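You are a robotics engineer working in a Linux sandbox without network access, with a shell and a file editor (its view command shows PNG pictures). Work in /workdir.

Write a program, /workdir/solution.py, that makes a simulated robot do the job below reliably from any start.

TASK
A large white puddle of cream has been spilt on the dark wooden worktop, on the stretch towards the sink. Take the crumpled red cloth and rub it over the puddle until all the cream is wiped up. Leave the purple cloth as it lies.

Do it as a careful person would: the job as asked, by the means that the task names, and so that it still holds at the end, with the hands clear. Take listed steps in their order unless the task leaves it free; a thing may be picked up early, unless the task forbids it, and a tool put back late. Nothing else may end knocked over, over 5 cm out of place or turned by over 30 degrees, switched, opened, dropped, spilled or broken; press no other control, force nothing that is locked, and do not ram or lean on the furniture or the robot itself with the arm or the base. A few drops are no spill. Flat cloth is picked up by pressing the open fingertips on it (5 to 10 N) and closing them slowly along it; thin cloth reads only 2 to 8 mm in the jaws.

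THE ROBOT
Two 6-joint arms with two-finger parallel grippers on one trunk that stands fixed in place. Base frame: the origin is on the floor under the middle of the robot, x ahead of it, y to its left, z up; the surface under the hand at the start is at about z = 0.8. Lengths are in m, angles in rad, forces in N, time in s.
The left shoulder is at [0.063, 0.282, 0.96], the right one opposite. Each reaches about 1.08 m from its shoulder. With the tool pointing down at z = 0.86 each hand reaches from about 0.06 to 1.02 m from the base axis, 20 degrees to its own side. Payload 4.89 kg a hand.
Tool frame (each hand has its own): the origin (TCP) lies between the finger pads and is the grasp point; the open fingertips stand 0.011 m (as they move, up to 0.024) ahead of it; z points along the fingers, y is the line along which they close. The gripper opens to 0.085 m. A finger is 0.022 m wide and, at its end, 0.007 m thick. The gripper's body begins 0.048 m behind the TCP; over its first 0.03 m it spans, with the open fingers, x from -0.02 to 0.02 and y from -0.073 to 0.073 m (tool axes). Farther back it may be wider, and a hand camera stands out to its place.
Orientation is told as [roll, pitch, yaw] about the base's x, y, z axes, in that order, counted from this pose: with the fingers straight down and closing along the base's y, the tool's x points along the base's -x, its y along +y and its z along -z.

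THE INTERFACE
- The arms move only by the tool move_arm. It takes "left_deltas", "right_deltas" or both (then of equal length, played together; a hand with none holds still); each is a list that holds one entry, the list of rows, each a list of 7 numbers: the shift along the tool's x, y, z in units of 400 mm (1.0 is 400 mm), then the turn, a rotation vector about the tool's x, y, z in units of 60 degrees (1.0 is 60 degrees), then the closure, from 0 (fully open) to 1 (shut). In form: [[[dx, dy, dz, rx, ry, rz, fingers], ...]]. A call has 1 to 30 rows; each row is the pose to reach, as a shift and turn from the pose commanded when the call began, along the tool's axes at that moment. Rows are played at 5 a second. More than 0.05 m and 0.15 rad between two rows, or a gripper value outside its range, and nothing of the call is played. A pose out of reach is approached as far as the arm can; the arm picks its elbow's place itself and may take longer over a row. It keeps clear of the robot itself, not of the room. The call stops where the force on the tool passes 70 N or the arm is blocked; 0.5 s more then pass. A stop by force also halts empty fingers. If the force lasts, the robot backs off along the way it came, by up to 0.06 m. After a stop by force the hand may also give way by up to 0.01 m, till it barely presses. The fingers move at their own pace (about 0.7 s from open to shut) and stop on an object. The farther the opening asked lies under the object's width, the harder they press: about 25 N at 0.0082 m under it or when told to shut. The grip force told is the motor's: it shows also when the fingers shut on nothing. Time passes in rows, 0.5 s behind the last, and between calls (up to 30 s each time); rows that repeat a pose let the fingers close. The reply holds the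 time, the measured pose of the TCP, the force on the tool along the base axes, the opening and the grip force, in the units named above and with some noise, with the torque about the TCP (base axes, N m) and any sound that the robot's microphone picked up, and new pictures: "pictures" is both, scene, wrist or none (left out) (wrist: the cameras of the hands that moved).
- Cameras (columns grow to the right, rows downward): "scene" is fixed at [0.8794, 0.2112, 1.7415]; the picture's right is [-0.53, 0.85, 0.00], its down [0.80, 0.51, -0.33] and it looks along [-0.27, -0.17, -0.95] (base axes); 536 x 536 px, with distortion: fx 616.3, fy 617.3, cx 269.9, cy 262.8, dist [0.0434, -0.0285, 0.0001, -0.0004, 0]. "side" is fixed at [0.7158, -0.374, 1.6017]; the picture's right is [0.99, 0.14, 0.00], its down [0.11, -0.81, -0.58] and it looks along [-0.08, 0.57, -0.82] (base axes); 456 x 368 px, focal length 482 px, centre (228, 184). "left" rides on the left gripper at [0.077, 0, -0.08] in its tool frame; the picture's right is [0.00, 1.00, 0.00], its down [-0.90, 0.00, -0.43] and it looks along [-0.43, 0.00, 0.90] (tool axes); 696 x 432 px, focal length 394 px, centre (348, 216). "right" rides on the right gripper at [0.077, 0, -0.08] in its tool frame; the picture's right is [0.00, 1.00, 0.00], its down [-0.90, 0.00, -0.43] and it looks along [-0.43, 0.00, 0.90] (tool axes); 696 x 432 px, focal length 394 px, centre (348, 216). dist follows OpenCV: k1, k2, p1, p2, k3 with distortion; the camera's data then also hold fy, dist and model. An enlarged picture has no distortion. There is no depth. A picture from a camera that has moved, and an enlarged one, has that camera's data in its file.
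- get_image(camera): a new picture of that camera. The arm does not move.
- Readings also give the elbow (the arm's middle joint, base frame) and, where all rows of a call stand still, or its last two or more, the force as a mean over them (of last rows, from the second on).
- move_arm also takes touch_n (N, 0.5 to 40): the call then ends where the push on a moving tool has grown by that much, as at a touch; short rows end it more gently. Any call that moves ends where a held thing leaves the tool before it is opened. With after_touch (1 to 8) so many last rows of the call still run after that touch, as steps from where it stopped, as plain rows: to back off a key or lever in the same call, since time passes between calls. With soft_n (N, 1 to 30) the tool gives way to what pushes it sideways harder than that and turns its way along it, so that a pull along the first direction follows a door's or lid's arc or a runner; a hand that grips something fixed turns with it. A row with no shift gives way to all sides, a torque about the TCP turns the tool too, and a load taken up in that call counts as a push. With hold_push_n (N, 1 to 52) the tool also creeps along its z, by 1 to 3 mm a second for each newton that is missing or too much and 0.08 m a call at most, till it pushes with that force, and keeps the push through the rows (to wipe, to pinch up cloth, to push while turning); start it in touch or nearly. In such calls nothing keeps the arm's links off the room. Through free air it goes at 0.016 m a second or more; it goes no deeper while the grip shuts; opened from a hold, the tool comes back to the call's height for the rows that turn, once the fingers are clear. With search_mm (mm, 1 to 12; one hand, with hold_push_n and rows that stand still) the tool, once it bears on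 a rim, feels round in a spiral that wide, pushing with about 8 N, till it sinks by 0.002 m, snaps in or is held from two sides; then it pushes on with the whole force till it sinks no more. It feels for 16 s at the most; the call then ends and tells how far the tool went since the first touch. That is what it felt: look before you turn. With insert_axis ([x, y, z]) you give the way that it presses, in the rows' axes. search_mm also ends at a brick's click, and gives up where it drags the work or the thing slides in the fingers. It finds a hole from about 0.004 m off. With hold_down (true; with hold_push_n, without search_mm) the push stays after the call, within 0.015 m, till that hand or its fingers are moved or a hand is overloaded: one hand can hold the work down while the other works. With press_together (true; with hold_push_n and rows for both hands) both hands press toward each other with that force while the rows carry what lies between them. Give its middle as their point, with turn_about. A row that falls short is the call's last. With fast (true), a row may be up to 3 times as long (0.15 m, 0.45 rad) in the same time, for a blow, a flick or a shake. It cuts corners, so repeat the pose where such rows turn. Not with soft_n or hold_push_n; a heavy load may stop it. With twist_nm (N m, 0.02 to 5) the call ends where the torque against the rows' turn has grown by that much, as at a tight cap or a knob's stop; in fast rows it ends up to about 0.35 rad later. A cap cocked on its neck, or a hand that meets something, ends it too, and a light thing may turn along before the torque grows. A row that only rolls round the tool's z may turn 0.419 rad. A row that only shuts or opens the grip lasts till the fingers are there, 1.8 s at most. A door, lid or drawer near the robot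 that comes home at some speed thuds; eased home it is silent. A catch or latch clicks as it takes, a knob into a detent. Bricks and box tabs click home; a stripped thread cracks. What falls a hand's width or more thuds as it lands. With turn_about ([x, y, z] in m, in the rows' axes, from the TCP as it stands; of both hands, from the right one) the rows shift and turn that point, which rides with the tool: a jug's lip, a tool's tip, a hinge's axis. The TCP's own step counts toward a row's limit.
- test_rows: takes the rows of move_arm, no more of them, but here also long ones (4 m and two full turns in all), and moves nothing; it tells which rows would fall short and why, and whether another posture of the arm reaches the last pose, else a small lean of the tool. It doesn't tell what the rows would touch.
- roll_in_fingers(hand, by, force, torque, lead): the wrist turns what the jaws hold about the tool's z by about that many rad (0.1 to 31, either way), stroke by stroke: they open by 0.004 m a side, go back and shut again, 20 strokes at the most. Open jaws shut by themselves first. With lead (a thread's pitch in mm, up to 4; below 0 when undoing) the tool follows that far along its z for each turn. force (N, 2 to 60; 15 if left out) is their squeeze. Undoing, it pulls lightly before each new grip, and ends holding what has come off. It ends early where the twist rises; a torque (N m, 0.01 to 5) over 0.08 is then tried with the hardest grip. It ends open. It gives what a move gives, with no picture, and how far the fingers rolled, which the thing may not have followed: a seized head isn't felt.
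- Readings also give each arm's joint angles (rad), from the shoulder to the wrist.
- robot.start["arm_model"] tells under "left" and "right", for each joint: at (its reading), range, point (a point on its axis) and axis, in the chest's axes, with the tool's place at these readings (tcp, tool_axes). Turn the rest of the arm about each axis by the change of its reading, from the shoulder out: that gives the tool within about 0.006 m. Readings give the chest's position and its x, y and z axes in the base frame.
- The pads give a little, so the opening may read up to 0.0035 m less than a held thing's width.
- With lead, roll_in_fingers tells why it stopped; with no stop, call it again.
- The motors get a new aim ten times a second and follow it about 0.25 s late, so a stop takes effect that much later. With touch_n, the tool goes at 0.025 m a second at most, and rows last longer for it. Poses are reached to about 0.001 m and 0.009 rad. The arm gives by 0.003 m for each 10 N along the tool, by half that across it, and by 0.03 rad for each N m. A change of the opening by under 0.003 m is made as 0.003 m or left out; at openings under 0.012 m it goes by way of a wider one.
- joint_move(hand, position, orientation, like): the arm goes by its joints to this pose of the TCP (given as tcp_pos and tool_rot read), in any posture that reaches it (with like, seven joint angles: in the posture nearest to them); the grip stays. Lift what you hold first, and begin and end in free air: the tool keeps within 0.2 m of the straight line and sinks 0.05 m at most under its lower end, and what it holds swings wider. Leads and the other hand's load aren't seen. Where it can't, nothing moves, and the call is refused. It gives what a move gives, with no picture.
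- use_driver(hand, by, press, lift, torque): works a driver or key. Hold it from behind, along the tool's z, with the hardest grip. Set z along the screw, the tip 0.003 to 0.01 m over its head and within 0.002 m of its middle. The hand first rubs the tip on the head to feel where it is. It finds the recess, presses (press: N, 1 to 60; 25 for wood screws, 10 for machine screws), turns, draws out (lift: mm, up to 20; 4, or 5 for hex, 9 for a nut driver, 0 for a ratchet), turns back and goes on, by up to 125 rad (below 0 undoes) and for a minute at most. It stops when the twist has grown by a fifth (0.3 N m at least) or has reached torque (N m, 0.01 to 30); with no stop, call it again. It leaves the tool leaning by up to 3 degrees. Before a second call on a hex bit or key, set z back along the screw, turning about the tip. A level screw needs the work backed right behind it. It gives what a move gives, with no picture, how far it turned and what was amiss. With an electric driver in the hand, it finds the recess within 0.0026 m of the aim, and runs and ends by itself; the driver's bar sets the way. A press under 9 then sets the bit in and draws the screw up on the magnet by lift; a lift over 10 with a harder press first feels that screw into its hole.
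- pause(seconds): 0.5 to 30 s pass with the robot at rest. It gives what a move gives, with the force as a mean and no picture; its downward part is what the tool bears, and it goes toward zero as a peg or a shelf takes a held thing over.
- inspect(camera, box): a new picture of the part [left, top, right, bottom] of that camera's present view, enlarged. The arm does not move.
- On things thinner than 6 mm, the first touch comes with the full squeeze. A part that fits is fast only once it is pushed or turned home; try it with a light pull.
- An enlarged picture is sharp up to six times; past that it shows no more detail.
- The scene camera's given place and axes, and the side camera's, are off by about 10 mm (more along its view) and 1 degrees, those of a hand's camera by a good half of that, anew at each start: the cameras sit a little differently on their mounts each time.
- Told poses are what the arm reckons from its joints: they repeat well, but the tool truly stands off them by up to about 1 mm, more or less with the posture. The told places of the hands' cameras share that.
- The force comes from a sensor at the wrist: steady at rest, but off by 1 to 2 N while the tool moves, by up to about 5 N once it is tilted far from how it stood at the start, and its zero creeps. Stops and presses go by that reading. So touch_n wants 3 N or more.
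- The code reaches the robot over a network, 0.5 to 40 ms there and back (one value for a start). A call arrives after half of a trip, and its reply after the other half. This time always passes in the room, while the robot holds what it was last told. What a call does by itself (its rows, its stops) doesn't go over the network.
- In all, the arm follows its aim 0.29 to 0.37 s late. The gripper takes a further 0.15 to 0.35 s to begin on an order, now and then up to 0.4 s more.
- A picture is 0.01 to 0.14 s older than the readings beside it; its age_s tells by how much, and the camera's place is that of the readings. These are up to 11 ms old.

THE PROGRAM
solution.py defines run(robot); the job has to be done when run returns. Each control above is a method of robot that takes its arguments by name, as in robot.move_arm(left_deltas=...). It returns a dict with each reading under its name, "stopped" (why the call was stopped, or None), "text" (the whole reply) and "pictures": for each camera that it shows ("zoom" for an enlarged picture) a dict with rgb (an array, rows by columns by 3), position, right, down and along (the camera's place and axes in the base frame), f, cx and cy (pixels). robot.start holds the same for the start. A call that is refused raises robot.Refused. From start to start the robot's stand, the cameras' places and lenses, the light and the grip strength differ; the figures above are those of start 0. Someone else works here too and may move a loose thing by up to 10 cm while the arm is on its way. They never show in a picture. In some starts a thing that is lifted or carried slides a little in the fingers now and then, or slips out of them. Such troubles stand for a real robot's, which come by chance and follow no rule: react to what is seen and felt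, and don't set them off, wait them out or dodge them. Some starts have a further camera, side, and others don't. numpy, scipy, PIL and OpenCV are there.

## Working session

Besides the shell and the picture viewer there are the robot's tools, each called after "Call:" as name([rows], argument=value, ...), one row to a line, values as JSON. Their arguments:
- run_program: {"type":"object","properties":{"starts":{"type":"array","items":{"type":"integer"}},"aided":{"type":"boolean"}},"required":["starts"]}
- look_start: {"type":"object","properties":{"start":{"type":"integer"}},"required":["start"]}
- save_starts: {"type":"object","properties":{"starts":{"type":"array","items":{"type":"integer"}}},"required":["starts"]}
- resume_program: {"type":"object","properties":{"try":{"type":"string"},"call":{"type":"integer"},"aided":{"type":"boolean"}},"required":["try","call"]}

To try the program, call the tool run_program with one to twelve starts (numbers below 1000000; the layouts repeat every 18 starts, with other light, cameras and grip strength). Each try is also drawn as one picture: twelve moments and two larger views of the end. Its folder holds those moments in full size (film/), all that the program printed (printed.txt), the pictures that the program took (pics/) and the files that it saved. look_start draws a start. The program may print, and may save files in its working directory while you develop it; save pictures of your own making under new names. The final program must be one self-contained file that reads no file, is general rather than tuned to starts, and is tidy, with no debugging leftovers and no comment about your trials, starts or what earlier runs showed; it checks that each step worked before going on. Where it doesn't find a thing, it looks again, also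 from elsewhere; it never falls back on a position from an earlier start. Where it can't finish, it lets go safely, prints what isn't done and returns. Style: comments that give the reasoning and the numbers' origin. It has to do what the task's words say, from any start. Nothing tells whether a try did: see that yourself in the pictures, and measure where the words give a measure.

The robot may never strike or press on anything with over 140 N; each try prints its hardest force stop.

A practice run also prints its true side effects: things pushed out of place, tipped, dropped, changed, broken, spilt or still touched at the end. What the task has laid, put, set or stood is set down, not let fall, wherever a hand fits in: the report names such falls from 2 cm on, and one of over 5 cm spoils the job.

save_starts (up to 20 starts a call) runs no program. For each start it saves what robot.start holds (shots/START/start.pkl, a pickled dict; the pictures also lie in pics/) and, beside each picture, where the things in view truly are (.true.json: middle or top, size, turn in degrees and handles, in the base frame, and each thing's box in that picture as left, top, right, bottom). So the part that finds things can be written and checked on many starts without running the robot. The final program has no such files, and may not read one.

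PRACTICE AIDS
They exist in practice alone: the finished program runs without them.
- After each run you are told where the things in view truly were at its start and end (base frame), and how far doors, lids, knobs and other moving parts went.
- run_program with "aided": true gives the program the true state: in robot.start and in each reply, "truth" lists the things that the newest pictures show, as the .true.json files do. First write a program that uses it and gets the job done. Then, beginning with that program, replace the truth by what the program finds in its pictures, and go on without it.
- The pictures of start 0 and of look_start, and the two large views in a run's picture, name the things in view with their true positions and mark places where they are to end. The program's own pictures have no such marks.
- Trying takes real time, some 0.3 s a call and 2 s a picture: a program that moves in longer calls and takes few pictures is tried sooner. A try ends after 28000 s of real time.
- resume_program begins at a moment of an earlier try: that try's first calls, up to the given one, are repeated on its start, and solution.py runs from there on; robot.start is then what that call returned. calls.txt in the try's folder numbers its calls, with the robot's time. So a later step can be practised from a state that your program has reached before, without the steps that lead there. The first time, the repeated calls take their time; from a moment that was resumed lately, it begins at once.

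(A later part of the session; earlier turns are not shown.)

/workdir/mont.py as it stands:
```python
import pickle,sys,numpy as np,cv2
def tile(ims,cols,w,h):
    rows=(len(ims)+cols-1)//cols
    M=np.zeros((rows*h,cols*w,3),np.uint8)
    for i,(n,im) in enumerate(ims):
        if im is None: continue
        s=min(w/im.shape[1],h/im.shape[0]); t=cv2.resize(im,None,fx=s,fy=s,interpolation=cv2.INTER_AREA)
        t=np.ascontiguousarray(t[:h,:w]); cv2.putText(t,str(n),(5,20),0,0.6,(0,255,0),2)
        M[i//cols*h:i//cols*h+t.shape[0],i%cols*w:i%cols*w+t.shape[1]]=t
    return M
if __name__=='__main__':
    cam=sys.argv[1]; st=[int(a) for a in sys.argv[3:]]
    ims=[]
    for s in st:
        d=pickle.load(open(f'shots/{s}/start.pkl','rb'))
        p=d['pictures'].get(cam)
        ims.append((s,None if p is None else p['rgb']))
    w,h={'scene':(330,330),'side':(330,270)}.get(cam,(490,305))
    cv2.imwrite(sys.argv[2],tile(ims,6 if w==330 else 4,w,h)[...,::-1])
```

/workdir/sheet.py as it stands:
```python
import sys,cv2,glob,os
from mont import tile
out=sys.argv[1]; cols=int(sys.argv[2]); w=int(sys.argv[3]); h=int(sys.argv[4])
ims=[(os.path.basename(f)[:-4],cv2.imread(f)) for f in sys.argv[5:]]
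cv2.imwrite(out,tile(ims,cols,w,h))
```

```bash
cd /workdir && cp sol_v2.py solution.py && cat solution.py
```

```text
"""Wipe the puddle of cream off the worktop with the red cloth.

The hand nearest to the puddle wipes. If the cloth lies beyond its reach, the
other hand first fetches it to a clear spot between them. The cloth is rubbed
over the puddle in spirals under a steady push and laid down again; then the
hand's camera compares the place with a picture taken beforehand, and whatever
still shows is wiped again. A cloth that is missed, moved or lost is looked for
and taken anew.

Lengths are in m, angles in rad and forces in N, all in the base frame.
"""
import cv2
import numpy as np
from scipy.spatial.transform import Rotation

# --- The room ---------------------------------------------------------------
TOP_Z = 0.80                # the worktop, as the task gives it
CLOTH_Z = TOP_Z + 0.02      # half the height of a crumpled cloth
# A pale bar top overhangs the back of the worktop. Its heights are triangulated
# from the fixed cameras; where its edge runs is measured anew by find_ledge.
LEDGE_TOP_Z = TOP_Z + 0.26
LEDGE_UNDER_Z = TOP_Z + 0.21

# --- The robot --------------------------------------------------------------
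FINGERS_DOWN = np.diag([-1.0, 1.0, -1.0])       # tool axes at zero roll, pitch and yaw
HAND_CAMERA = np.array([0.077, 0.0, -0.08])     # in the tool frame
ROW_SHIFT, ROW_TURN, MAX_ROWS = 0.4, np.pi / 3, 30      # units and length of a call
OPEN, SHUT = 0.0, 1.0
# From the first joint's axis to an upright tool: the links add up to 0.92, and
# the rest keeps the elbow from stretching out.
REACH = 0.88
# The hand stands out 0.07 from its axis towards the ledge; 0.045 more covers
# the error of the fixed camera that finds the edge.
LEDGE_CLEARANCE = 0.115
MAX_LEAN = 0.55             # leaves the hand's camera 0.03 above the grasp point
PARK = np.array([0.55, 0.36, 1.10])     # left hand, ahead of its shoulder; the right mirrors it

# --- Handling the cloth -----------------------------------------------------
LOOK_BACK = 0.19            # from this far along its axis the hand sees a whole cloth
NEAR_Z = TOP_Z + 0.075      # above the highest fold; lower than this the hand feels its way
CARRY_Z = TOP_Z + 0.14      # the cloth hangs about 0.11 below the fingers
TOUCH_N = 4                 # clear of the 1 to 2 N that the sensor errs by in motion
PINCH_N = 7                 # the task advises 5 to 10 N
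WIPE_N = 8                  # a firm rub whose drag stays far below the 25 N grip
EMPTY_OPENING = 0.002       # even thin cloth reads more than this in the jaws
WIPE_PITCH = 0.02           # about a fingertip's width, so that the turns overlap
WIPE_STEP = 0.02            # per row, which makes 0.1 m/s
WIPE_MARGIN = 0.02          # the cloth presses the cream out by about this much
WIPE_SPIRALS = 3            # one lifts the bulk, one the film, one the last specks
MAX_WIPES = 5
MAX_SETBACKS = 8

# --- The map: all pictures are laid onto one level grid, x down and y across --
CELL = 0.002
GRID = np.stack(np.meshgrid(np.arange(0.45, 1.15, CELL), np.arange(-0.8, 0.8, CELL),
                            indexing="ij"), axis=-1)


class Setback(Exception):
    """A step did not work, but can be tried again after a new look."""


class GiveUp(Exception):
    """The job cannot be finished."""


# ============================================================================
# Seeing
# ============================================================================

def top_view(picture, z):
    """The picture as it falls on the map at height z, and the cells that it covers."""
    rays = np.dstack([GRID, np.full(GRID.shape[:2], z)]) - picture["position"]
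    depth = np.maximum(rays @ picture["along"], 1e-3)
    a, b = rays @ picture["right"] / depth, rays @ picture["down"] / depth
    # The lens model folds back far outside the picture, hence the cap.
    r2 = np.minimum(a * a + b * b, 2.0)
    k1, k2, p1, p2, k3 = picture.get("dist", np.zeros(5))
    radial = 1 + r2 * (k1 + r2 * (k2 + r2 * k3))
    u = picture["cx"] + picture["f"] * (a * radial + 2 * p1 * a * b + p2 * (r2 + 2 * a * a))
    v = picture["cy"] + picture.get("fy", picture["f"]) * (
        b * radial + 2 * p2 * a * b + p1 * (r2 + 2 * b * b))
    height, width = picture["rgb"].shape[:2]
    seen = (r2 < 2.0) & (u >= 0) & (u <= width - 1) & (v >= 0) & (v <= height - 1)
    smooth = cv2.GaussianBlur(picture["rgb"].astype(np.float32), (0, 0), 1.0)   # against grain
    view = cv2.remap(smooth, np.where(seen, u, -9).astype(np.float32),
                     np.where(seen, v, -9).astype(np.float32), cv2.INTER_LINEAR)
    return view, seen


def distance_from(mask):
    """Each cell's distance from the nearest cell of the mask."""
    return cv2.distanceTransform((~mask).astype(np.uint8), cv2.DIST_L2, 5).clip(0, 1e3) * CELL


def blobs(mask, min_area):
    """The connected parts of a mask that cover min_area (m2) or more, largest first."""
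    _, labels, stats, _ = cv2.connectedComponentsWithStats(mask.astype(np.uint8))
    areas = stats[1:, cv2.CC_STAT_AREA] * CELL ** 2
    return [labels == k + 1 for k in np.argsort(-areas) if areas[k] >= min_area]


def middle(mask):
    return GRID[mask].mean(axis=0)


def best_cell(score, allowed):
    return GRID[allowed][np.argmax(score[allowed])]


def is_red(rgb):
    """The wood is reddish too, but has more green than blue. This measure is over 0.46 on
    the cloth and under 0.37 on the wood; the offset keeps it so in deep shade."""
    r, g, b = np.moveaxis(rgb.astype(np.float32), -1, 0)
    return (r - 2 * g + b - 8 > 0.41 * r) & (r > 1.5 * b) & (r > 20)


def is_purple(rgb):
    """Blue far over green, which neither bluish glints nor the arms' blue caps reach."""
    r, g, b = np.moveaxis(rgb.astype(np.float32), -1, 0)
    return ((b - g) / (b + 10) > 0.35) & (r > g) & (b > r)


def find_cloth(picture, has_colour):
    """The cells under the cloth of that colour, or None."""
    mask = has_colour(top_view(picture, CLOTH_Z)[0]).astype(np.uint8)
    mask = cv2.morphologyEx(mask, cv2.MORPH_OPEN, np.ones((3, 3)))      # drops specks
    mask = cv2.morphologyEx(mask, cv2.MORPH_CLOSE, np.ones((7, 7)))     # bridges dark folds
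    found = blobs(mask, 0.002)      # a tenth of a cloth: the rest may be hidden
    return found[0] if found else None


def find_ledge(picture):
    """The x of the bar top's front edge, or None: a pale area whose near side is straight
    for 0.15 or more and runs along the worktop."""
    view, seen = top_view(picture, LEDGE_TOP_Z)
    # Where the picture's border cuts an area off, the outline is not its edge.
    within = distance_from(~seen)[1:] > 0.005
    for pale in blobs((view.min(axis=2) > 60) & (view[..., 0] > view[..., 2]), 0.003):
        xs = GRID[1:][pale[1:] & ~pale[:-1] & within][:, 0]
        if xs.size and np.sum(np.abs(xs - np.median(xs)) < 0.006) * CELL > 0.15:
            return float(np.median(xs))
    return None


def find_puddles(picture, ledge_x):
    """Masks of what may be cream on the open worktop, the most likely first.

    Cream is a warm white, and even right up to a sharp rim. Lamps glint as brightly on the
    varnish, but fade out slowly, and white crockery or robot parts are shaded."""
    view, seen = top_view(picture, TOP_Z)
    white = view.min(axis=2) * (view[..., 0] > 0.9 * view[..., 2])
    found = []
    for level in (150, 120, 95, 75):    # exposure differs; high levels part cream from a glint
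        for blob in blobs((white > level) & seen, 0.0015):
            away = distance_from(blob)
            inside = white[distance_from(~blob) > 0.005]
            around = white[(away > 0.005) & (away < 0.012) & seen]
            known = any((blob & other).any() for other in found)
            if known or not inside.size or not around.size:
                continue
            dim, usual = np.percentile(inside, [10, 50])
            if (dim > 0.85 * usual > level and np.percentile(around, 40) < 0.55 * usual
                    and blob.sum() * CELL ** 2 < 0.05 and middle(blob)[0] < ledge_x):
                found.append(blob)
    return sorted(found, key=np.count_nonzero, reverse=True)


def find_residue(before, after, puddle, region):
    """The cells of the region that are still whiter than bare wood.

    Both pictures are from one pose, so the first shows the bare wood everywhere but under
    the puddle, where it is filled in from around. Blue tells cream from brown wood best."""
    (old, seen_old), (new, seen_new) = top_view(before, TOP_Z), top_view(after, TOP_Z)
    cloths = is_red(old) | is_red(new) | is_purple(old) | is_purple(new)
    usable = seen_old & seen_new & (distance_from(cloths) > 0.01)
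    old, new = old[..., 2], new[..., 2]
    # Exposure is matched on the wood outside the region, since wiped wood is damp and darker.
    dry = usable & ~region & (distance_from(region) < 0.1)
    new = new * np.median((old[dry] + 1) / (new[dry] + 1))
    covered = distance_from(puddle) < 0.008     # with its blurred rim
    bare = usable & ~covered
    weight = cv2.GaussianBlur(bare.astype(np.float32), (0, 0), 0.02 / CELL)
    filled = cv2.GaussianBlur(old * bare, (0, 0), 0.02 / CELL) / np.maximum(weight, 1e-6)
    contrast = np.median(old[puddle] - filled[puddle])
    share = cv2.GaussianBlur((new - np.where(covered, filled, old)) / contrast, (0, 0), 1.0)
    # The limits lie above the camera's grain where the wood is known, and above the wood's
    # own figure where it is filled in.
    residue = usable & region & (share > np.where(covered, 0.07, 0.04))
    return np.any(blobs(residue, 0.004 ** 2) + [np.zeros_like(residue)], axis=0)


def pick_point(red, purple, ledge_x):
    """Where to pinch the red cloth: well inside it and near its middle, so that it hangs
    short and even, with the open fingers off the purple cloth. None if there is no room."""
    allowed = red & (GRID[..., 0] < ledge_x)
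    if purple is not None:
        # The open fingertips cover 0.022 by 0.1; this leaves them 0.02 all round.
        footprint = np.ones((round(0.062 / CELL), round(0.14 / CELL)), np.uint8)
        allowed &= cv2.dilate(purple.astype(np.uint8), footprint) == 0
    if not allowed.any():
        return None
    off_middle = np.linalg.norm(GRID - middle(red), axis=-1)
    return best_cell(distance_from(~red) - off_middle, allowed)


def spiral(centre, radius):
    """Points WIPE_STEP apart that wind from the rim in to the centre."""
    points, angle = [], np.pi / 2
    while radius > 0:
        points.append(centre + radius * np.array([np.cos(angle), np.sin(angle)]))
        turn = min(WIPE_STEP / radius, 1.0)
        angle += turn
        radius -= WIPE_PITCH * turn / (2 * np.pi)
    return np.array(points)


# ============================================================================
# Moving
# ============================================================================

def tool_axes(lean):
    """Fingers down and closing along y, their tips leaning ahead by that angle."""
    return Rotation.from_euler("y", -lean).as_matrix() @ FINGERS_DOWN


class Hand:
    """One arm, moved by poses in the base frame."""

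    def __init__(self, robot, name):
        self.robot, self.name = robot, name
        self.reading = robot.start
        self.grip = OPEN
        self.side = 1 if name == "left" else -1
        first_joint = robot.start["arm_model"][name]["point"][0]
        self.base = (np.array(robot.start["chest position"]) + first_joint)[:2]

    @property
    def position(self):
        return np.array(self.reading[self.name + "_tcp_pos"])

    @property
    def axes(self):
        angles = self.reading[self.name + "_tool_rot"]
        return Rotation.from_euler("xyz", angles).as_matrix() @ FINGERS_DOWN

    @property
    def opening(self):
        return self.reading[self.name + "_opening"]

    def distance(self, xy):
        return np.linalg.norm(xy - self.base, axis=-1)

    def picture(self):
        return self.robot.get_image(camera=self.name)["pictures"][self.name]

    def play(self, points, turns, grips, **options):
        """One call through these points, turned by these rotation vectors of the tool."""
        shifts = (np.asarray(points) - self.position) @ self.axes
        rows = np.column_stack([shifts / ROW_SHIFT, np.asarray(turns) / ROW_TURN, grips])
        self.reading = self.robot.move_arm(**{self.name + "_deltas": [rows.tolist()]}, **options)

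    def straight(self, target, lean, step, **options):
        """Head straight for a pose, in rows no longer than step and 0.1 rad."""
        turn = Rotation.from_matrix(self.axes.T @ tool_axes(lean)).as_rotvec()
        shift = np.asarray(target) - self.position
        count = int(max(np.linalg.norm(shift) / step, np.linalg.norm(turn) / 0.1)) + 1
        part = np.arange(1, min(count, MAX_ROWS) + 1)[:, None] / count
        self.play(self.position + part * shift, part * turn, np.full(len(part), self.grip),
                  **options)
        if count > MAX_ROWS and not self.reading["stopped"]:
            self.straight(target, lean, step, **options)

    def move(self, target, lean):
        """Go to a pose through free air, more gently with the cloth in hand."""
        self.straight(target, lean, 0.02 if self.grip == SHUT else 0.035)
        self.check_hold()
        if np.linalg.norm(self.position - target) > 0.015:
            raise self.fell_short()

    def fell_short(self):
        return Setback(self.reading["stopped"] or f"the {self.name} hand did not reach its goal")

    def along_axis(self, point, lean, z):
        """The place at height z on the tool's axis through that point."""
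        axis = tool_axes(lean)[:, 2]
        return point + axis * (z - point[2]) / axis[2]

    def touch_down(self, xy, lean):
        """Come down along the tool's axis until the fingers bear on the worktop at xy."""
        point = np.array([*xy, CLOTH_Z])
        self.move(self.along_axis(point, lean, NEAR_Z), lean)
        for _ in range(3):      # a stiff fold or the sensor's noise may end it too high
            self.straight(self.along_axis(point, lean, TOP_Z), lean, 0.005, touch_n=TOUCH_N)
            self.check_hold()
            # Shut fingertips are 0.024 ahead of the grasp point, with 0.03 of cloth at most.
            if self.position[2] < TOP_Z + 0.055:
                return
        raise Setback(f"something is in the way under the {self.name} hand")

    def rise(self, z):
        """Back off along the tool's axis, the way that is known to clear the ledge."""
        if self.position[2] < z:
            lean = np.arcsin(self.axes[0, 2])
            self.move(self.along_axis(self.position, lean, z), lean)

    def fingers(self, grips, **options):
        count = len(grips)
        self.play([self.position] * count, np.zeros((count, 3)), grips, **options)
        self.grip = grips[-1]

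    def pinch(self):
        """Build up the push, shut slowly along the cloth, and let the grip settle."""
        self.fingers([OPEN] * 3 + list(np.linspace(OPEN, SHUT, 12)) + [SHUT] * 4,
                     hold_push_n=PINCH_N)
        self.check_hold()

    def release(self):
        self.fingers(list(np.linspace(self.grip, OPEN, 6)) + [OPEN] * 3)

    def rub(self, path):
        """Follow a level path while pushing on the worktop. The push is aimed straight down:
        along a leaning tool it would rise and fall with the direction of travel."""
        for part in np.array_split(path, -(-len(path) // MAX_ROWS)):
            count = len(part)
            self.play(np.column_stack([part, np.full(count, self.position[2])]),
                      np.zeros((count, 3)), np.full(count, SHUT),
                      hold_push_n=WIPE_N, insert_axis=(-self.axes[2]).tolist())
            self.check_hold()
            if np.linalg.norm(self.position[:2] - part[-1]) > 0.015:
                raise self.fell_short()

    def holds_cloth(self):
        return self.grip == SHUT and self.opening > EMPTY_OPENING

    def check_hold(self):
        if self.grip == SHUT and not self.holds_cloth():
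            raise Setback(f"the cloth is not in the {self.name} hand")

    def park(self):
        place = PARK * [1, self.side, 1]
        if np.linalg.norm(self.position - place) > 0.01:
            self.rise(CARRY_Z)
            self.move(place, 0.0)


# ============================================================================
# The job
# ============================================================================

class Job:
    def __init__(self, robot):
        self.robot = robot
        self.hands = [Hand(robot, "left"), Hand(robot, "right")]
        self.ledge_x = None
        self.wiper = self.helper = None
        self.puddle = self.dirty = None     # the cream as first seen, and what is left of it
        self.view_point = self.before = None        # where the puddle was pictured, and how
        self.purple = np.zeros(GRID.shape[:2], bool)    # wherever the purple cloth has been seen
        self.red_home = None                # where the red cloth first lay
        self.wipes = self.inspections = 0

    # --- Looking ------------------------------------------------------------

    def fixed_pictures(self):
        """New pictures from the fixed cameras, the one that looks straight down first."""
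        for name in ("scene", "side"):
            if name in self.robot.start["pictures"]:
                yield self.robot.get_image(camera=name)["pictures"][name]

    def search(self):
        """Pictures from ever more places: as things stand, then along the worktop."""
        yield from self.fixed_pictures()
        for hand in self.hands:
            yield hand.picture()
        for hand in self.hands:
            for y in (0.0, 0.25, 0.5):      # a hand's view is about 0.6 wide
                hand.move([PARK[0], y * hand.side, PARK[2]], 0.3)
                yield hand.picture()
            hand.park()
        yield from self.fixed_pictures()

    def note_purple(self, picture):
        purple = find_cloth(picture, is_purple)
        if purple is not None:
            self.purple |= purple
        return purple

    def look_at_spill(self):
        """The wiping hand's picture of the spill. It looks 50 degrees off the vertical:
        there the varnish mirrors the ledge's dark underside instead of the lamps, and with
        this lean the fingers stay below the spill in the picture."""
        lean = 0.5
        camera = np.array([self.view_point[0] - 0.30, self.view_point[1], TOP_Z + 0.25])
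        self.wiper.move(camera - tool_axes(lean) @ HAND_CAMERA, lean)
        return self.wiper.picture()

    def survey(self):
        """Find the ledge and the puddle, and keep a close picture of the puddle."""
        for hand in self.hands:
            hand.park()
        edges = (find_ledge(picture) for picture in self.fixed_pictures())
        self.ledge_x = next((x for x in edges if x is not None), None)
        if self.ledge_x is None:
            raise GiveUp("the edge of the bar top is not to be seen, so the arms keep back")
        for picture in self.search():
            for guess in find_puddles(picture, self.ledge_x):
                self.view_point = middle(guess)
                self.wiper, self.helper = sorted(
                    self.hands, key=lambda hand: hand.distance(self.view_point))
                if self.wiper.distance(self.view_point) < REACH and self.confirm_puddle():
                    return
        raise GiveUp("no puddle of cream is to be seen")

    def confirm_puddle(self):
        """Only what lies flat on the worktop shows at the same place from a second side."""
        self.helper.park()
        try:
            picture = self.look_at_spill()
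        except Setback:     # no hand gets there, so it is not the puddle that is meant
            return False
        finally:
            self.wiper.park()
        for puddle in find_puddles(picture, self.ledge_x):
            if np.linalg.norm(middle(puddle) - self.view_point) < 0.07:
                self.puddle = self.dirty = puddle
                self.before = picture
                return True
        return False

    def locate_red(self):
        for picture in self.search():
            self.note_purple(picture)
            red = find_cloth(picture, is_red)
            if red is not None:
                return middle(red)
        raise GiveUp("the red cloth is not to be seen")

    # --- Planning -----------------------------------------------------------

    def lean_at(self, x):
        """The least lean at which a tool with its tip on the worktop at x clears the ledge."""
        ahead, above = self.ledge_x - x, LEDGE_UNDER_Z - CLOTH_Z
        lean = np.arcsin(LEDGE_CLEARANCE / np.hypot(ahead, above)) - np.arctan2(ahead, above)
        return float(np.clip(lean, 0.0, MAX_LEAN))

    def clear_spot(self):
        """The place in reach of both hands that is farthest from the cream and from the
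        purple cloth. Whatever lies between things on the worktop is worktop too."""
        for picture in self.fixed_pictures():
            self.note_purple(picture)
        things = (self.puddle | self.red_home | self.purple).astype(np.uint8)
        between = cv2.fillConvexPoly(things, cv2.convexHull(cv2.findNonZero(things)), 1) > 0
        allowed = distance_from(~between) > 0.03        # the fixed cameras' error
        allowed &= GRID[..., 0] < self.ledge_x - LEDGE_CLEARANCE
        for hand in self.hands:
            allowed &= hand.distance(GRID) < REACH - 0.04   # the cloth may settle off the spot
        if not allowed.any():
            raise GiveUp("there is no clear place for the cloth")
        return best_cell(distance_from(self.puddle | self.dirty | self.purple), allowed)

    # --- Steps --------------------------------------------------------------

    def take_cloth(self, hand, aim):
        """Pinch the red cloth, which lies at about aim, and lift it."""
        for _ in range(5):      # until a look from right over it agrees with the aim
            aim = np.array([min(aim[0], self.ledge_x), aim[1]])
            lean = self.lean_at(aim[0])
            hand.move(np.array([*aim, CLOTH_Z]) - LOOK_BACK * tool_axes(lean)[:, 2], lean)
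            picture = hand.picture()
            red = find_cloth(picture, is_red)
            if red is None:
                raise Setback("the red cloth is not where it was seen")
            point = pick_point(red, self.note_purple(picture), self.ledge_x)
            if point is None:
                raise Setback("there is no room for the fingers on the red cloth")
            aim, error = point, np.linalg.norm(point - aim)
            if error < 0.02:
                break
        else:
            raise Setback("the red cloth does not keep its place")
        if self.red_home is None:
            self.red_home = red
        hand.touch_down(aim, self.lean_at(aim[0]))
        self.check_cloth_at_fingers(hand)
        hand.pinch()
        hand.rise(CARRY_Z)
        self.check_cloth_at_fingers(hand)
        print(f"The {hand.name} hand holds the cloth, {1000 * hand.opening:.0f} mm thick.")

    @staticmethod
    def check_cloth_at_fingers(hand):
        """The fingertips show two thirds down their camera's picture, and about its middle
        lies what is between them. That has to be the red cloth, and none of the purple."""
        rgb = hand.picture()["rgb"]
        height, width = rgb.shape[:2]
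        between = cv2.blur(rgb[height // 2:height * 5 // 6, width // 3:width * 2 // 3], (5, 5))
        if is_red(between).mean() < 0.15 or is_purple(between).mean() > 0.15:
            raise Setback(f"the {hand.name} camera does not show the red cloth at the fingers")

    def lay_down(self, hand):
        """Set the cloth down on a clear spot, let go and draw the hand back."""
        spot = self.clear_spot()
        hand.rise(CARRY_Z)
        hand.move([*spot, CARRY_Z], 0.0)
        hand.touch_down(spot, 0.0)
        hand.release()
        hand.rise(CLOTH_Z + LOOK_BACK)
        # A cloth caught on a finger would be so near the camera that it seemed to cover
        # more than it does even when spread flat (0.3 by 0.25).
        red = find_cloth(hand.picture(), is_red)
        if red is None or red.sum() * CELL ** 2 > 0.075:
            raise Setback("the cloth does not lie where it was set down")
        hand.park()

    def bring_cloth_to_wiper(self):
        place = self.locate_red()
        if self.wiper.distance(place) > max(REACH, self.helper.distance(place)):
            self.take_cloth(self.helper, place)
            self.lay_down(self.helper)
            place = self.locate_red()
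        self.take_cloth(self.wiper, place)

    def wipe(self):
        """Rub over all that is dirty. The cloth comes down at the rim and winds inwards
        first, which gathers the cream instead of driving it apart."""
        centre, radius = cv2.minEnclosingCircle(GRID[self.dirty].astype(np.float32))
        centre = np.array(centre)
        inward = spiral(centre, max(radius, 0.03) + WIPE_MARGIN)
        path = np.vstack([inward[::-1] if k % 2 else inward for k in range(WIPE_SPIRALS)])
        path[:, 0] = np.minimum(path[:, 0], self.ledge_x - 0.04)
        lean = self.lean_at(path[:, 0].max())
        self.wiper.move([*path[0], CARRY_Z], lean)
        self.wiper.touch_down(path[0], lean)
        self.check_cloth_at_fingers(self.wiper)
        self.wiper.rub(path)
        self.wipes += 1

    def inspect(self):
        """Look for what is left, as far out as the cloth's hem may have swept it."""
        region = distance_from(self.puddle | self.dirty) < 0.09
        self.dirty = find_residue(self.before, self.look_at_spill(), self.puddle, region)
        self.inspections += 1
        self.wiper.park()
        print(f"Cream left to be seen: {self.dirty.sum() * (100 * CELL) ** 2:.1f} cm2.")

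    def let_go(self):
        """Get the hands empty and clear; a cloth in the fingers is first lowered where it is."""
        for hand in self.hands:
            try:
                if hand.holds_cloth():
                    lean = np.arcsin(hand.axes[0, 2])
                    hand.touch_down(hand.along_axis(hand.position, lean, CLOTH_Z)[:2], lean)
            except Setback as setback:
                print(f"While lowering the cloth: {setback}.")
            try:
                if hand.grip != OPEN:
                    hand.release()
                hand.park()
            except Setback as setback:
                print(f"While drawing back: {setback}.")

    def step(self):
        """Do the next part of the job."""
        if self.puddle is None:
            self.survey()
        elif self.inspections >= MAX_WIPES:
            raise GiveUp("some cream still shows")
        else:
            self.bring_cloth_to_wiper()
            if self.wipes == self.inspections:      # else only the laying down went wrong
                self.wipe()
            self.lay_down(self.wiper)
            self.inspect()

    def work(self):
        setbacks = 0
        while self.dirty is None or self.dirty.any():
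            try:
                self.step()
            except Setback as setback:
                setbacks += 1
                if setbacks > MAX_SETBACKS:
                    raise GiveUp(str(setback)) from setback
                print(f"Trying again: {setback}.")
                self.let_go()


def run(robot):
    job = Job(robot)
    try:
        job.work()
        print("Done: the cream is wiped up and the red cloth lies on the worktop.")
    except (GiveUp, robot.Refused) as reason:
        job.let_go()
        print(f"Not done, the cream is not all wiped up: {reason}.")
```

Call:
run_program(starts=[100,101,102])

```text
start 100: the program ran to its end; ended at 124 s after 60 calls; force stops 0; side effects: none; picture: runs/012_start100/film.png
truly, at the start (base frame, m): red cleaning cloth middle [0.794, 0.159, 0.814], its own corners [[0.896, 0.186, 0.802], [0.815, 0.097, 0.805], [0.805, 0.096, 0.802], [0.891, 0.176, 0.802]], 29% lying open; purple cleaning cloth middle [0.693, 0.335, 0.815], its own corners [[0.78, 0.419, 0.81], [0.775, 0.267, 0.811], [0.773, 0.258, 0.802], [0.78, 0.418, 0.802]], 28% lying open
truly, at the end (base frame, m): red cleaning cloth middle [0.642, 0.0, 0.822], its own corners [[0.681, 0.05, 0.802], [0.651, -0.042, 0.802], [0.635, -0.015, 0.807], [0.678, 0.029, 0.802]], 17% lying open; purple cleaning cloth middle [0.693, 0.335, 0.815], its own corners [[0.78, 0.419, 0.81], [0.779, 0.25, 0.802], [0.777, 0.242, 0.802], [0.78, 0.418, 0.802]], 28% lying open
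The left hand holds the cloth, 12 mm thick.
The right hand holds the cloth, 12 mm thick.
Cream left to be seen: 0.0 cm2.
Done: the cream is wiped up and the red cloth lies on the worktop.

start 101: the program ran to its end; ended at 125 s after 60 calls; force stops 0; side effects: none; picture: runs/012_start101/film.png
truly, at the start (base frame, m): red cleaning cloth middle [0.844, 0.209, 0.814], its own corners [[0.946, 0.236, 0.802], [0.865, 0.147, 0.805], [0.855, 0.146, 0.802], [0.941, 0.226, 0.802]], 29% lying open; purple cleaning cloth middle [0.743, 0.385, 0.815], its own corners [[0.83, 0.469, 0.81], [0.825, 0.317, 0.811], [0.824, 0.308, 0.802], [0.83, 0.468, 0.802]], 28% lying open
truly, at the end (base frame, m): red cleaning cloth middle [0.707, 0.072, 0.825], its own corners [[0.709, 0.134, 0.803], [0.722, 0.035, 0.803], [0.729, 0.049, 0.802], [0.746, 0.114, 0.802]], 16% lying open; purple cleaning cloth middle [0.743, 0.385, 0.815], its own corners [[0.83, 0.469, 0.81], [0.83, 0.299, 0.803], [0.827, 0.296, 0.802], [0.83, 0.468, 0.802]], 28% lying open
The left hand holds the cloth, 14 mm thick.
The right hand holds the cloth, 14 mm thick.
Cream left to be seen: 0.0 cm2.
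Done: the cream is wiped up and the red cloth lies on the worktop.

start 102: the program ran to its end; ended at 122 s after 62 calls; force stops 0; side effects: none; picture: runs/012_start102/film.png
truly, at the start (base frame, m): red cleaning cloth middle [0.844, 0.209, 0.814], its own corners [[0.946, 0.236, 0.802], [0.865, 0.147, 0.805], [0.855, 0.146, 0.802], [0.941, 0.226, 0.802]], 29% lying open; purple cleaning cloth middle [0.743, 0.385, 0.815], its own corners [[0.83, 0.469, 0.81], [0.825, 0.317, 0.811], [0.824, 0.308, 0.802], [0.83, 0.468, 0.802]], 28% lying open
truly, at the end (base frame, m): red cleaning cloth middle [0.692, 0.056, 0.825], its own corners [[0.729, 0.106, 0.802], [0.711, 0.011, 0.802], [0.72, 0.054, 0.802], [0.724, 0.073, 0.801]], 14% lying open; purple cleaning cloth middle [0.743, 0.385, 0.815], its own corners [[0.83, 0.469, 0.81], [0.831, 0.294, 0.803], [0.827, 0.294, 0.802], [0.83, 0.468, 0.802]], 28% lying open
The left hand holds the cloth, 13 mm thick.
The right hand holds the cloth, 15 mm thick.
Cream left to be seen: 0.0 cm2.
Done: the cream is wiped up and the red cloth lies on the worktop.
```

View /workdir/runs/012_start100/film.png

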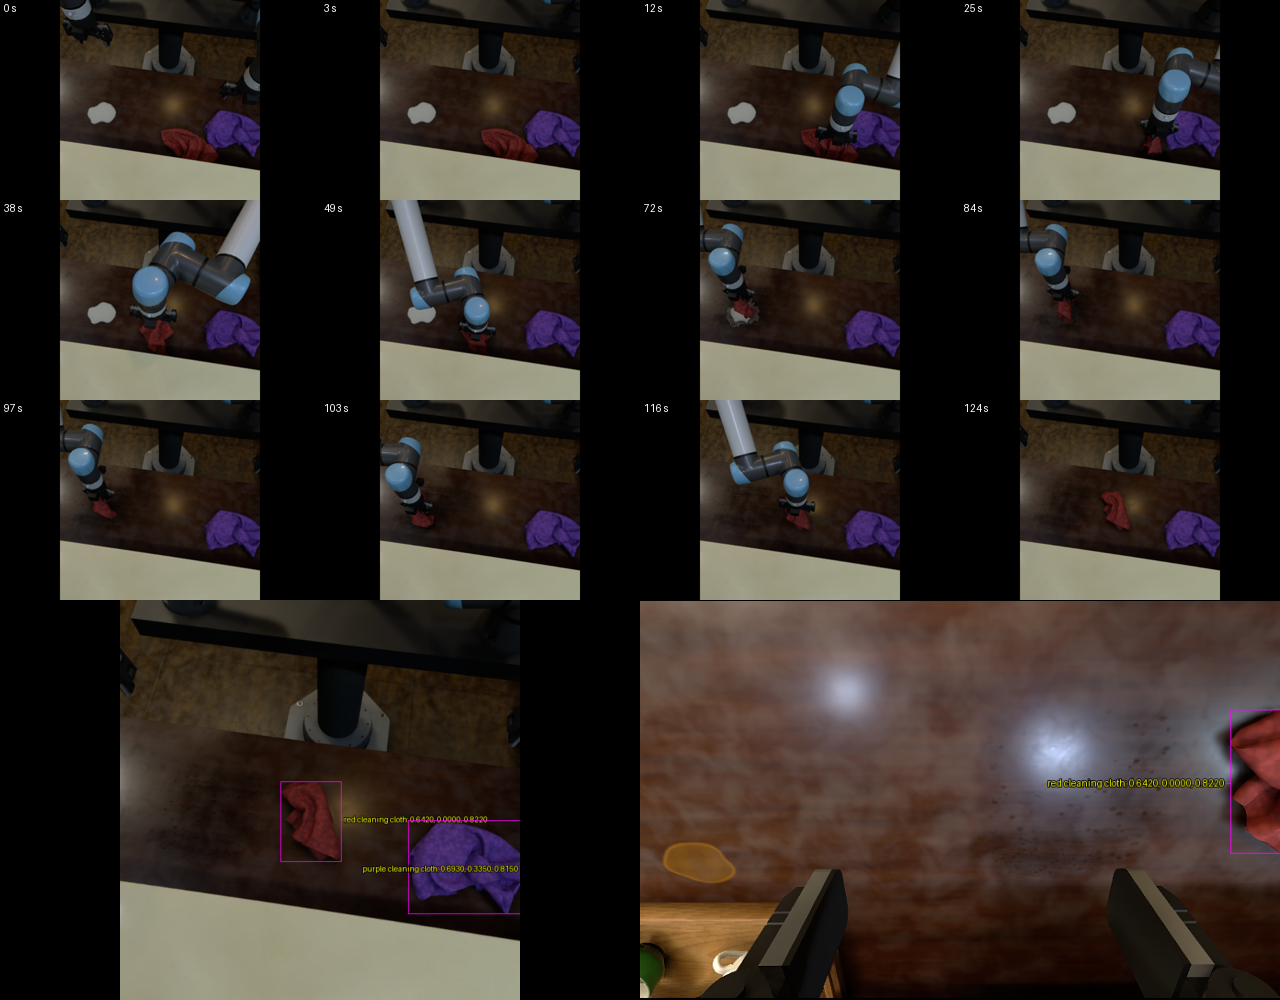

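```bash
cd /workdir && cat res.py && python3 res.py 012_start100 012_start101 012_start102; cat runs/012_start100/calls.txt | cut -c1-200; ls runs/012_start100 runs/012_start100/film runs/012_start100/pics
```

```text
import sys,json,glob,numpy as np,cv2
import solution as S
from mont import tile
def pic(f):
    j=json.load(open(f[:-4]+'.json')); p={k:(np.array(v) if isinstance(v,list) else v) for k,v in j.items()}
    p['rgb']=cv2.imread(f)[...,::-1].copy(); return p
def spill_pics(run):
    P=[pic(f) for f in sorted(glob.glob(f'runs/{run}/pics/*right.png'))]
    return [p for p in P if abs(p['along'][0]-0.808)<0.02 and abs(p['position'][2]-1.05)<0.01]
if __name__=='__main__':
    ims=[]
    for run in sys.argv[1:]:
        P=spill_pics(run); a=P[0]; pud=S.find_puddles(a,0.9)[0]; region=S.distance_from(pud)<0.09
        for b in P[1:]:
            m=S.find_residue(a,b,pud,region); print(run,pud.sum()*.04,m.sum()*.04)
            v=np.ascontiguousarray((S.top_view(b,0.8)[0]*2).clip(0,255).astype(np.uint8))
            for mm,c in((m,(0,255,0)),(region,(0,0,255))): cv2.drawContours(v,cv2.findContours(mm.astype(np.uint8),1,1)[0],-1,c,1)
            i,j=np.argwhere(pud).mean(0).astype(int)
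            ims+=[(run,a['rgb']),('after',b['rgb']),('x2',v[max(0,i-95):i+95,j-150:j+150])]
    cv2.imwrite('v/a.png',tile(ims,3,640,400)[...,::-1])
012_start100 84.32000000000001 0.0
012_start101 92.12 0.0
012_start102 89.0 0.0
1 1.6 s move_arm
2 3.0 s move_arm
3 3.1 s get_image
4 3.1 s get_image
5 5.1 s move_arm
6 5.1 s get_image
7 6.8 s move_arm
8 6.9 s get_image
9 9.5 s move_arm
10 9.5 s get_image
11 10.6 s move_arm
12 10.6 s get_image
13 12.2 s move_arm
14 15.6 s move_arm
15 15.6 s get_image
16 22.9 s move_arm
17 24.9 s move_arm
18 24.9 s get_image
19 24.9 s get_image
20 24.9 s get_image
21 25.9 s move_arm
22 28.2 s move_arm
23 29.7 s move_arm
24 32.2 s move_arm
25 35.9 s move_arm
26 37.6 s move_arm
27 37.6 s get_image
28 40.7 s move_arm
29 40.7 s get_image
30 43.9 s move_arm
31 43.9 s get_image
32 45.5 s move_arm
33 48.8 s move_arm
34 48.8 s get_image
35 56.8 s move_arm
36 58.9 s move_arm
37 58.9 s get_image
38 61.4 s move_arm
39 62.9 s move_arm
40 65.5 s move_arm
41 65.5 s get_image
42 71.9 s move_arm
43 78.2 s move_arm
44 84.5 s move_arm
45 90.6 s move_arm
46 96.7 s move_arm
47 102.8 s move_arm
48 102.8 s get_image
49 102.8 s get_image
50 104.8 s move_arm
51 107.9 s move_arm
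52 109.4 s move_arm
53 112.2 s move_arm
54 115.9 s move_arm
55 117.8 s move_arm
56 117.8 s get_image
57 120.9 s move_arm
58 122.6 s move_arm
59 122.7 s get_image
60 124.4 s move_arm
runs/012_start100:
calls.txt
film
film.png
pics
printed.txt
solution.py

runs/012_start100/film:
00_0s.png
01_3s.png
02_12s.png
03_25s.png
04_38s.png
05_49s.png
06_72s.png
07_84s.png
08_97s.png
09_103s.png
10_116s.png
11_124s.png

runs/012_start100/pics:
000_left.json
000_left.png
000_right.json
000_right.png
000_scene.json
000_scene.png
000_side.json
000_side.png
003_scene.json
003_scene.png
004_scene.json
004_scene.png
006_right.json
006_right.png
008_scene.json
008_scene.png
010_left.json
010_left.png
012_left.json
012_left.png
016_left.json
016_left.png
020_left.json
020_left.png
021_scene.json
021_scene.png
022_side.json
022_side.png
031_left.json
031_left.png
033_scene.json
033_scene.png
035_right.json
035_right.png
039_right.json
039_right.png
043_right.json
043_right.png
048_right.json
048_right.png
061_scene.json
061_scene.png
062_side.json
062_side.png
071_right.json
071_right.png
075_right.json
075_right.png
```

View /workdir/v/a.png

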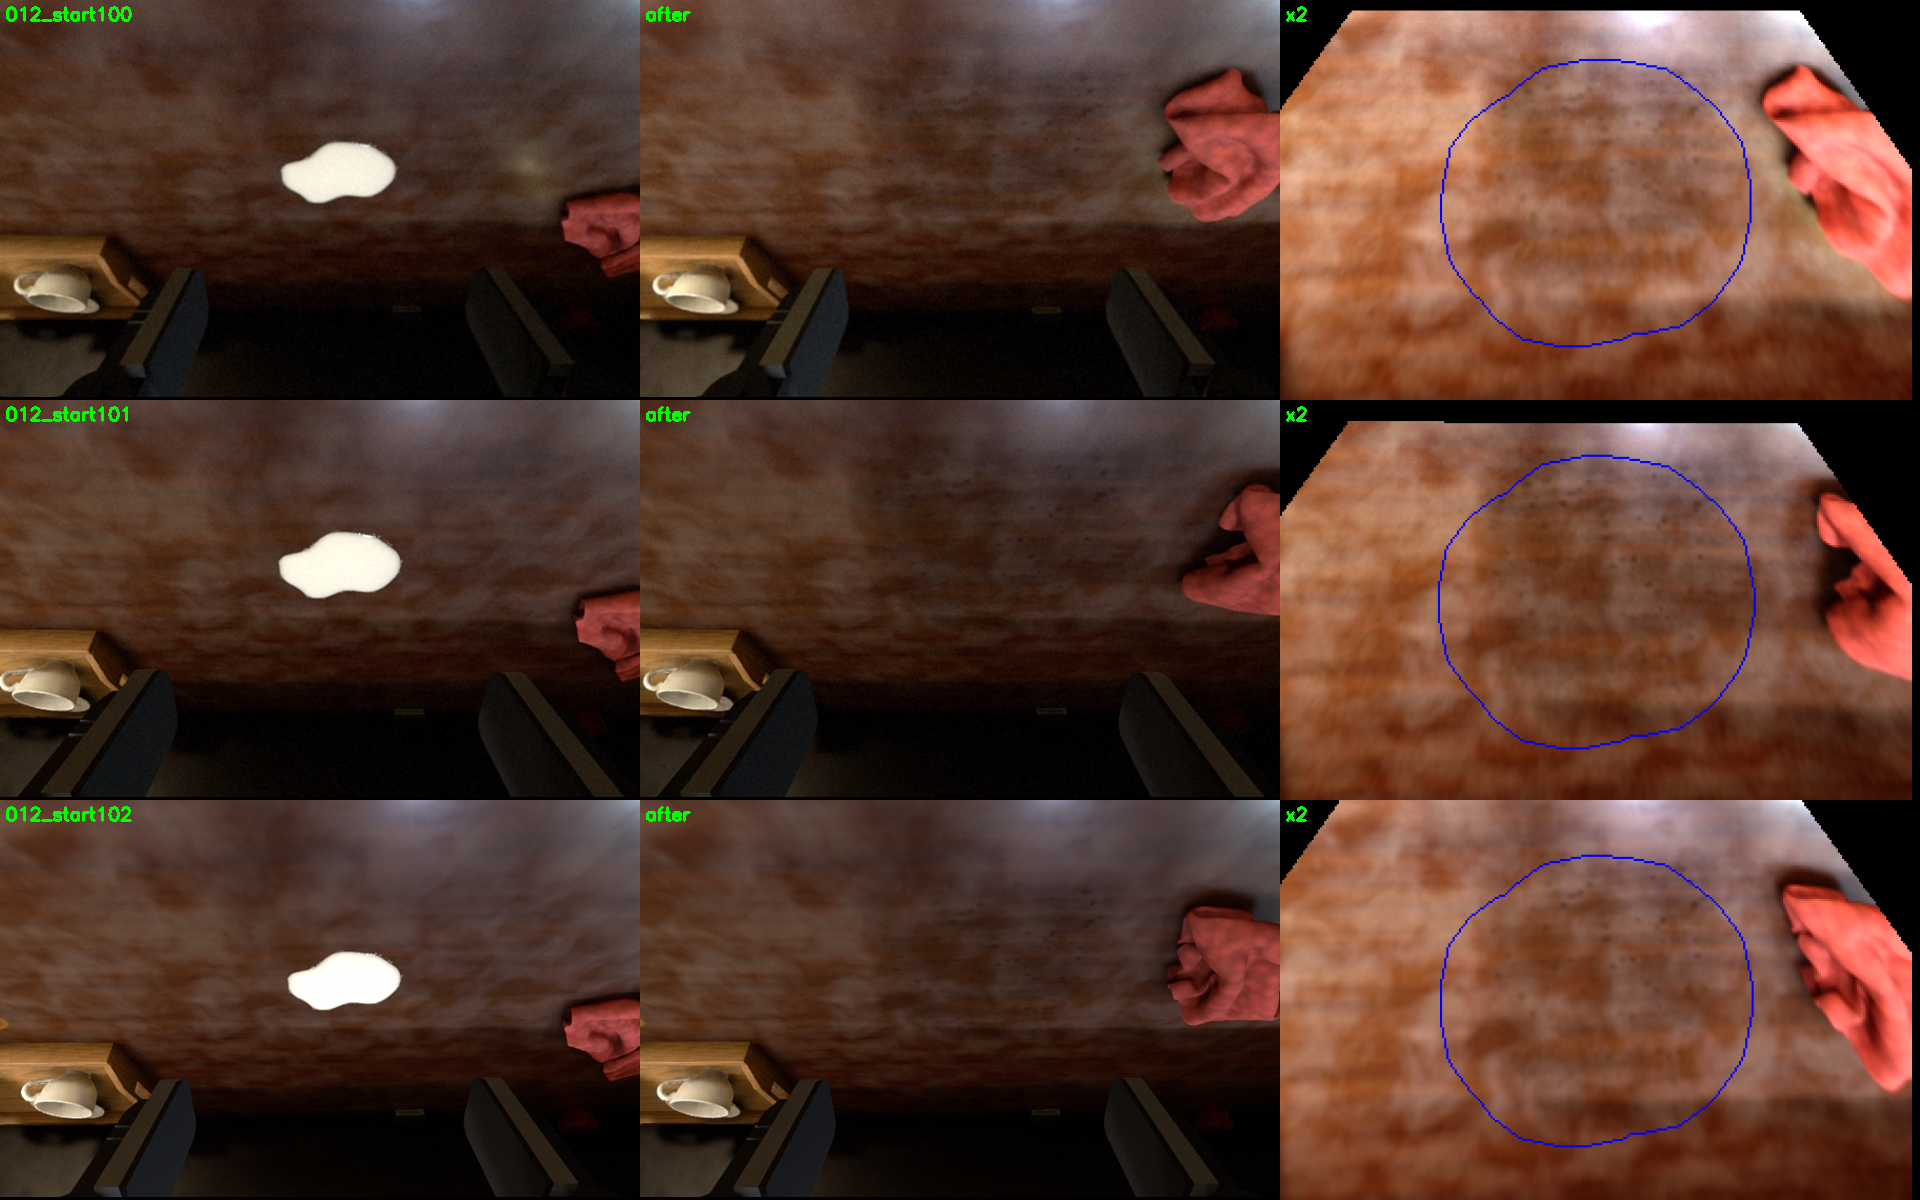

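```bash
cd /workdir && P=runs/012_start100/pics && python3 sheet.py v/b.png 3 640 400 $P/010_left.png $P/012_left.png $P/016_left.png $P/020_left.png $P/000_side.png $P/022_side.png $P/000_scene.png $P/008_scene.png $P/021_scene.png; grep -h "purple" runs/0*/printed.txt | head; ls runs
```

```text
[{'name': 'red cleaning cloth', 'centre': [0.844, 0.209, 0.814], 'corners': [[0.946, 0.236, 0.802], [0.846, 0.334, 0.802], [0.762, 0.158, 0.818], [0.782, 0.086, 0.816]], 'top_z': 0.835, 'own_corners': [[0.946, 0.236, 0.802], [0.865, 0.147, 0.805], [0.855, 0.146, 0.802], [0.941, 0.226, 0.802]], 'lies_open': 0.29}, {'name': 'purple cleaning cloth', 'centre': [0.743, 0.385, 0.815], 'corners': [[0.83, 0.469, 0.81], [0.724, 0.518, 0.815], [0.664, 0.318, 0.81], [0.803, 0.286, 0.813]], 'top_z': 0.838, 'own_corners': [[0.83, 0.469, 0.81], [0.825, 0.317, 0.811], [0.824, 0.308, 0.802], [0.83, 0.468, 0.802]], 'lies_open': 0.28}]
       {'name': 'purple cleaning cloth', 'centre': [0.743, 0.385, 0.815], 'corners': [[0.83, 0.469, 0.81], [0.724, 0.518, 0.815], [0.664, 0.318, 0.81], [0.803, 0.286, 0.813]], 'top_z': 0.838, 'lies_open': 0.28}
       {'name': 'purple cleaning cloth', 'centre': [0.743, 0.385, 0.815], 'corners': [[0.83, 0.469, 0.81], [0.724, 0.518, 0.815], [0.664, 0.318, 0.81], [0.803, 0.286, 0.813]], 'top_z': 0.838, 'lies_open': 0.28}
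       {'name': 'purple cleaning cloth', 'centre': [0.743, 0.385, 0.815], 'corners': [[0.83, 0.469, 0.81], [0.724, 0.518, 0.815], [0.664, 0.318, 0.81], [0.803, 0.286, 0.813]], 'top_z': 0.838, 'lies_open': 0.28}
       {'name': 'purple cleaning cloth', 'centre': [0.743, 0.385, 0.815], 'corners': [[0.83, 0.469, 0.81], [0.724, 0.518, 0.815], [0.664, 0.318, 0.81], [0.803, 0.285, 0.813]], 'top_z': 0.838, 'lies_open': 0.28}
       {'name': 'purple cleaning cloth', 'centre': [0.743, 0.385, 0.815], 'corners': [[0.83, 0.469, 0.81], [0.724, 0.518, 0.815], [0.663, 0.318, 0.81], [0.827, 0.294, 0.802]], 'top_z': 0.838, 'lies_open': 0.28}
       {'name': 'purple cleaning cloth', 'centre': [0.743, 0.385, 0.815], 'corners': [[0.83, 0.469, 0.81], [0.724, 0.518, 0.815], [0.663, 0.318, 0.81], [0.827, 0.291, 0.802]], 'top_z': 0.838, 'lies_open': 0.28}
       {'name': 'purple cleaning cloth', 'centre': [0.743, 0.385, 0.815], 'corners': [[0.83, 0.469, 0.81], [0.724, 0.518, 0.815], [0.663, 0.318, 0.81], [0.827, 0.292, 0.802]], 'top_z': 0.838, 'lies_open': 0.28}
       {'name': 'purple cleaning cloth', 'centre': [0.743, 0.385, 0.815], 'corners': [[0.83, 0.469, 0.81], [0.724, 0.518, 0.815], [0.663, 0.318, 0.81], [0.827, 0.292, 0.802]], 'top_z': 0.838, 'lies_open': 0.28}
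       {'name': 'purple cleaning cloth', 'centre': [0.743, 0.385, 0.815], 'corners': [[0.83, 0.469, 0.81], [0.724, 0.518, 0.815], [0.663, 0.318, 0.81], [0.827, 0.292, 0.802]], 'top_z': 0.838, 'lies_open': 0.28}
002_start16
003_start16
004_start16
006_start0
006_start1
006_start2
007_start1
008_start1
009_start1
010_start3
011_start3
012_start100
012_start101
012_start102
```

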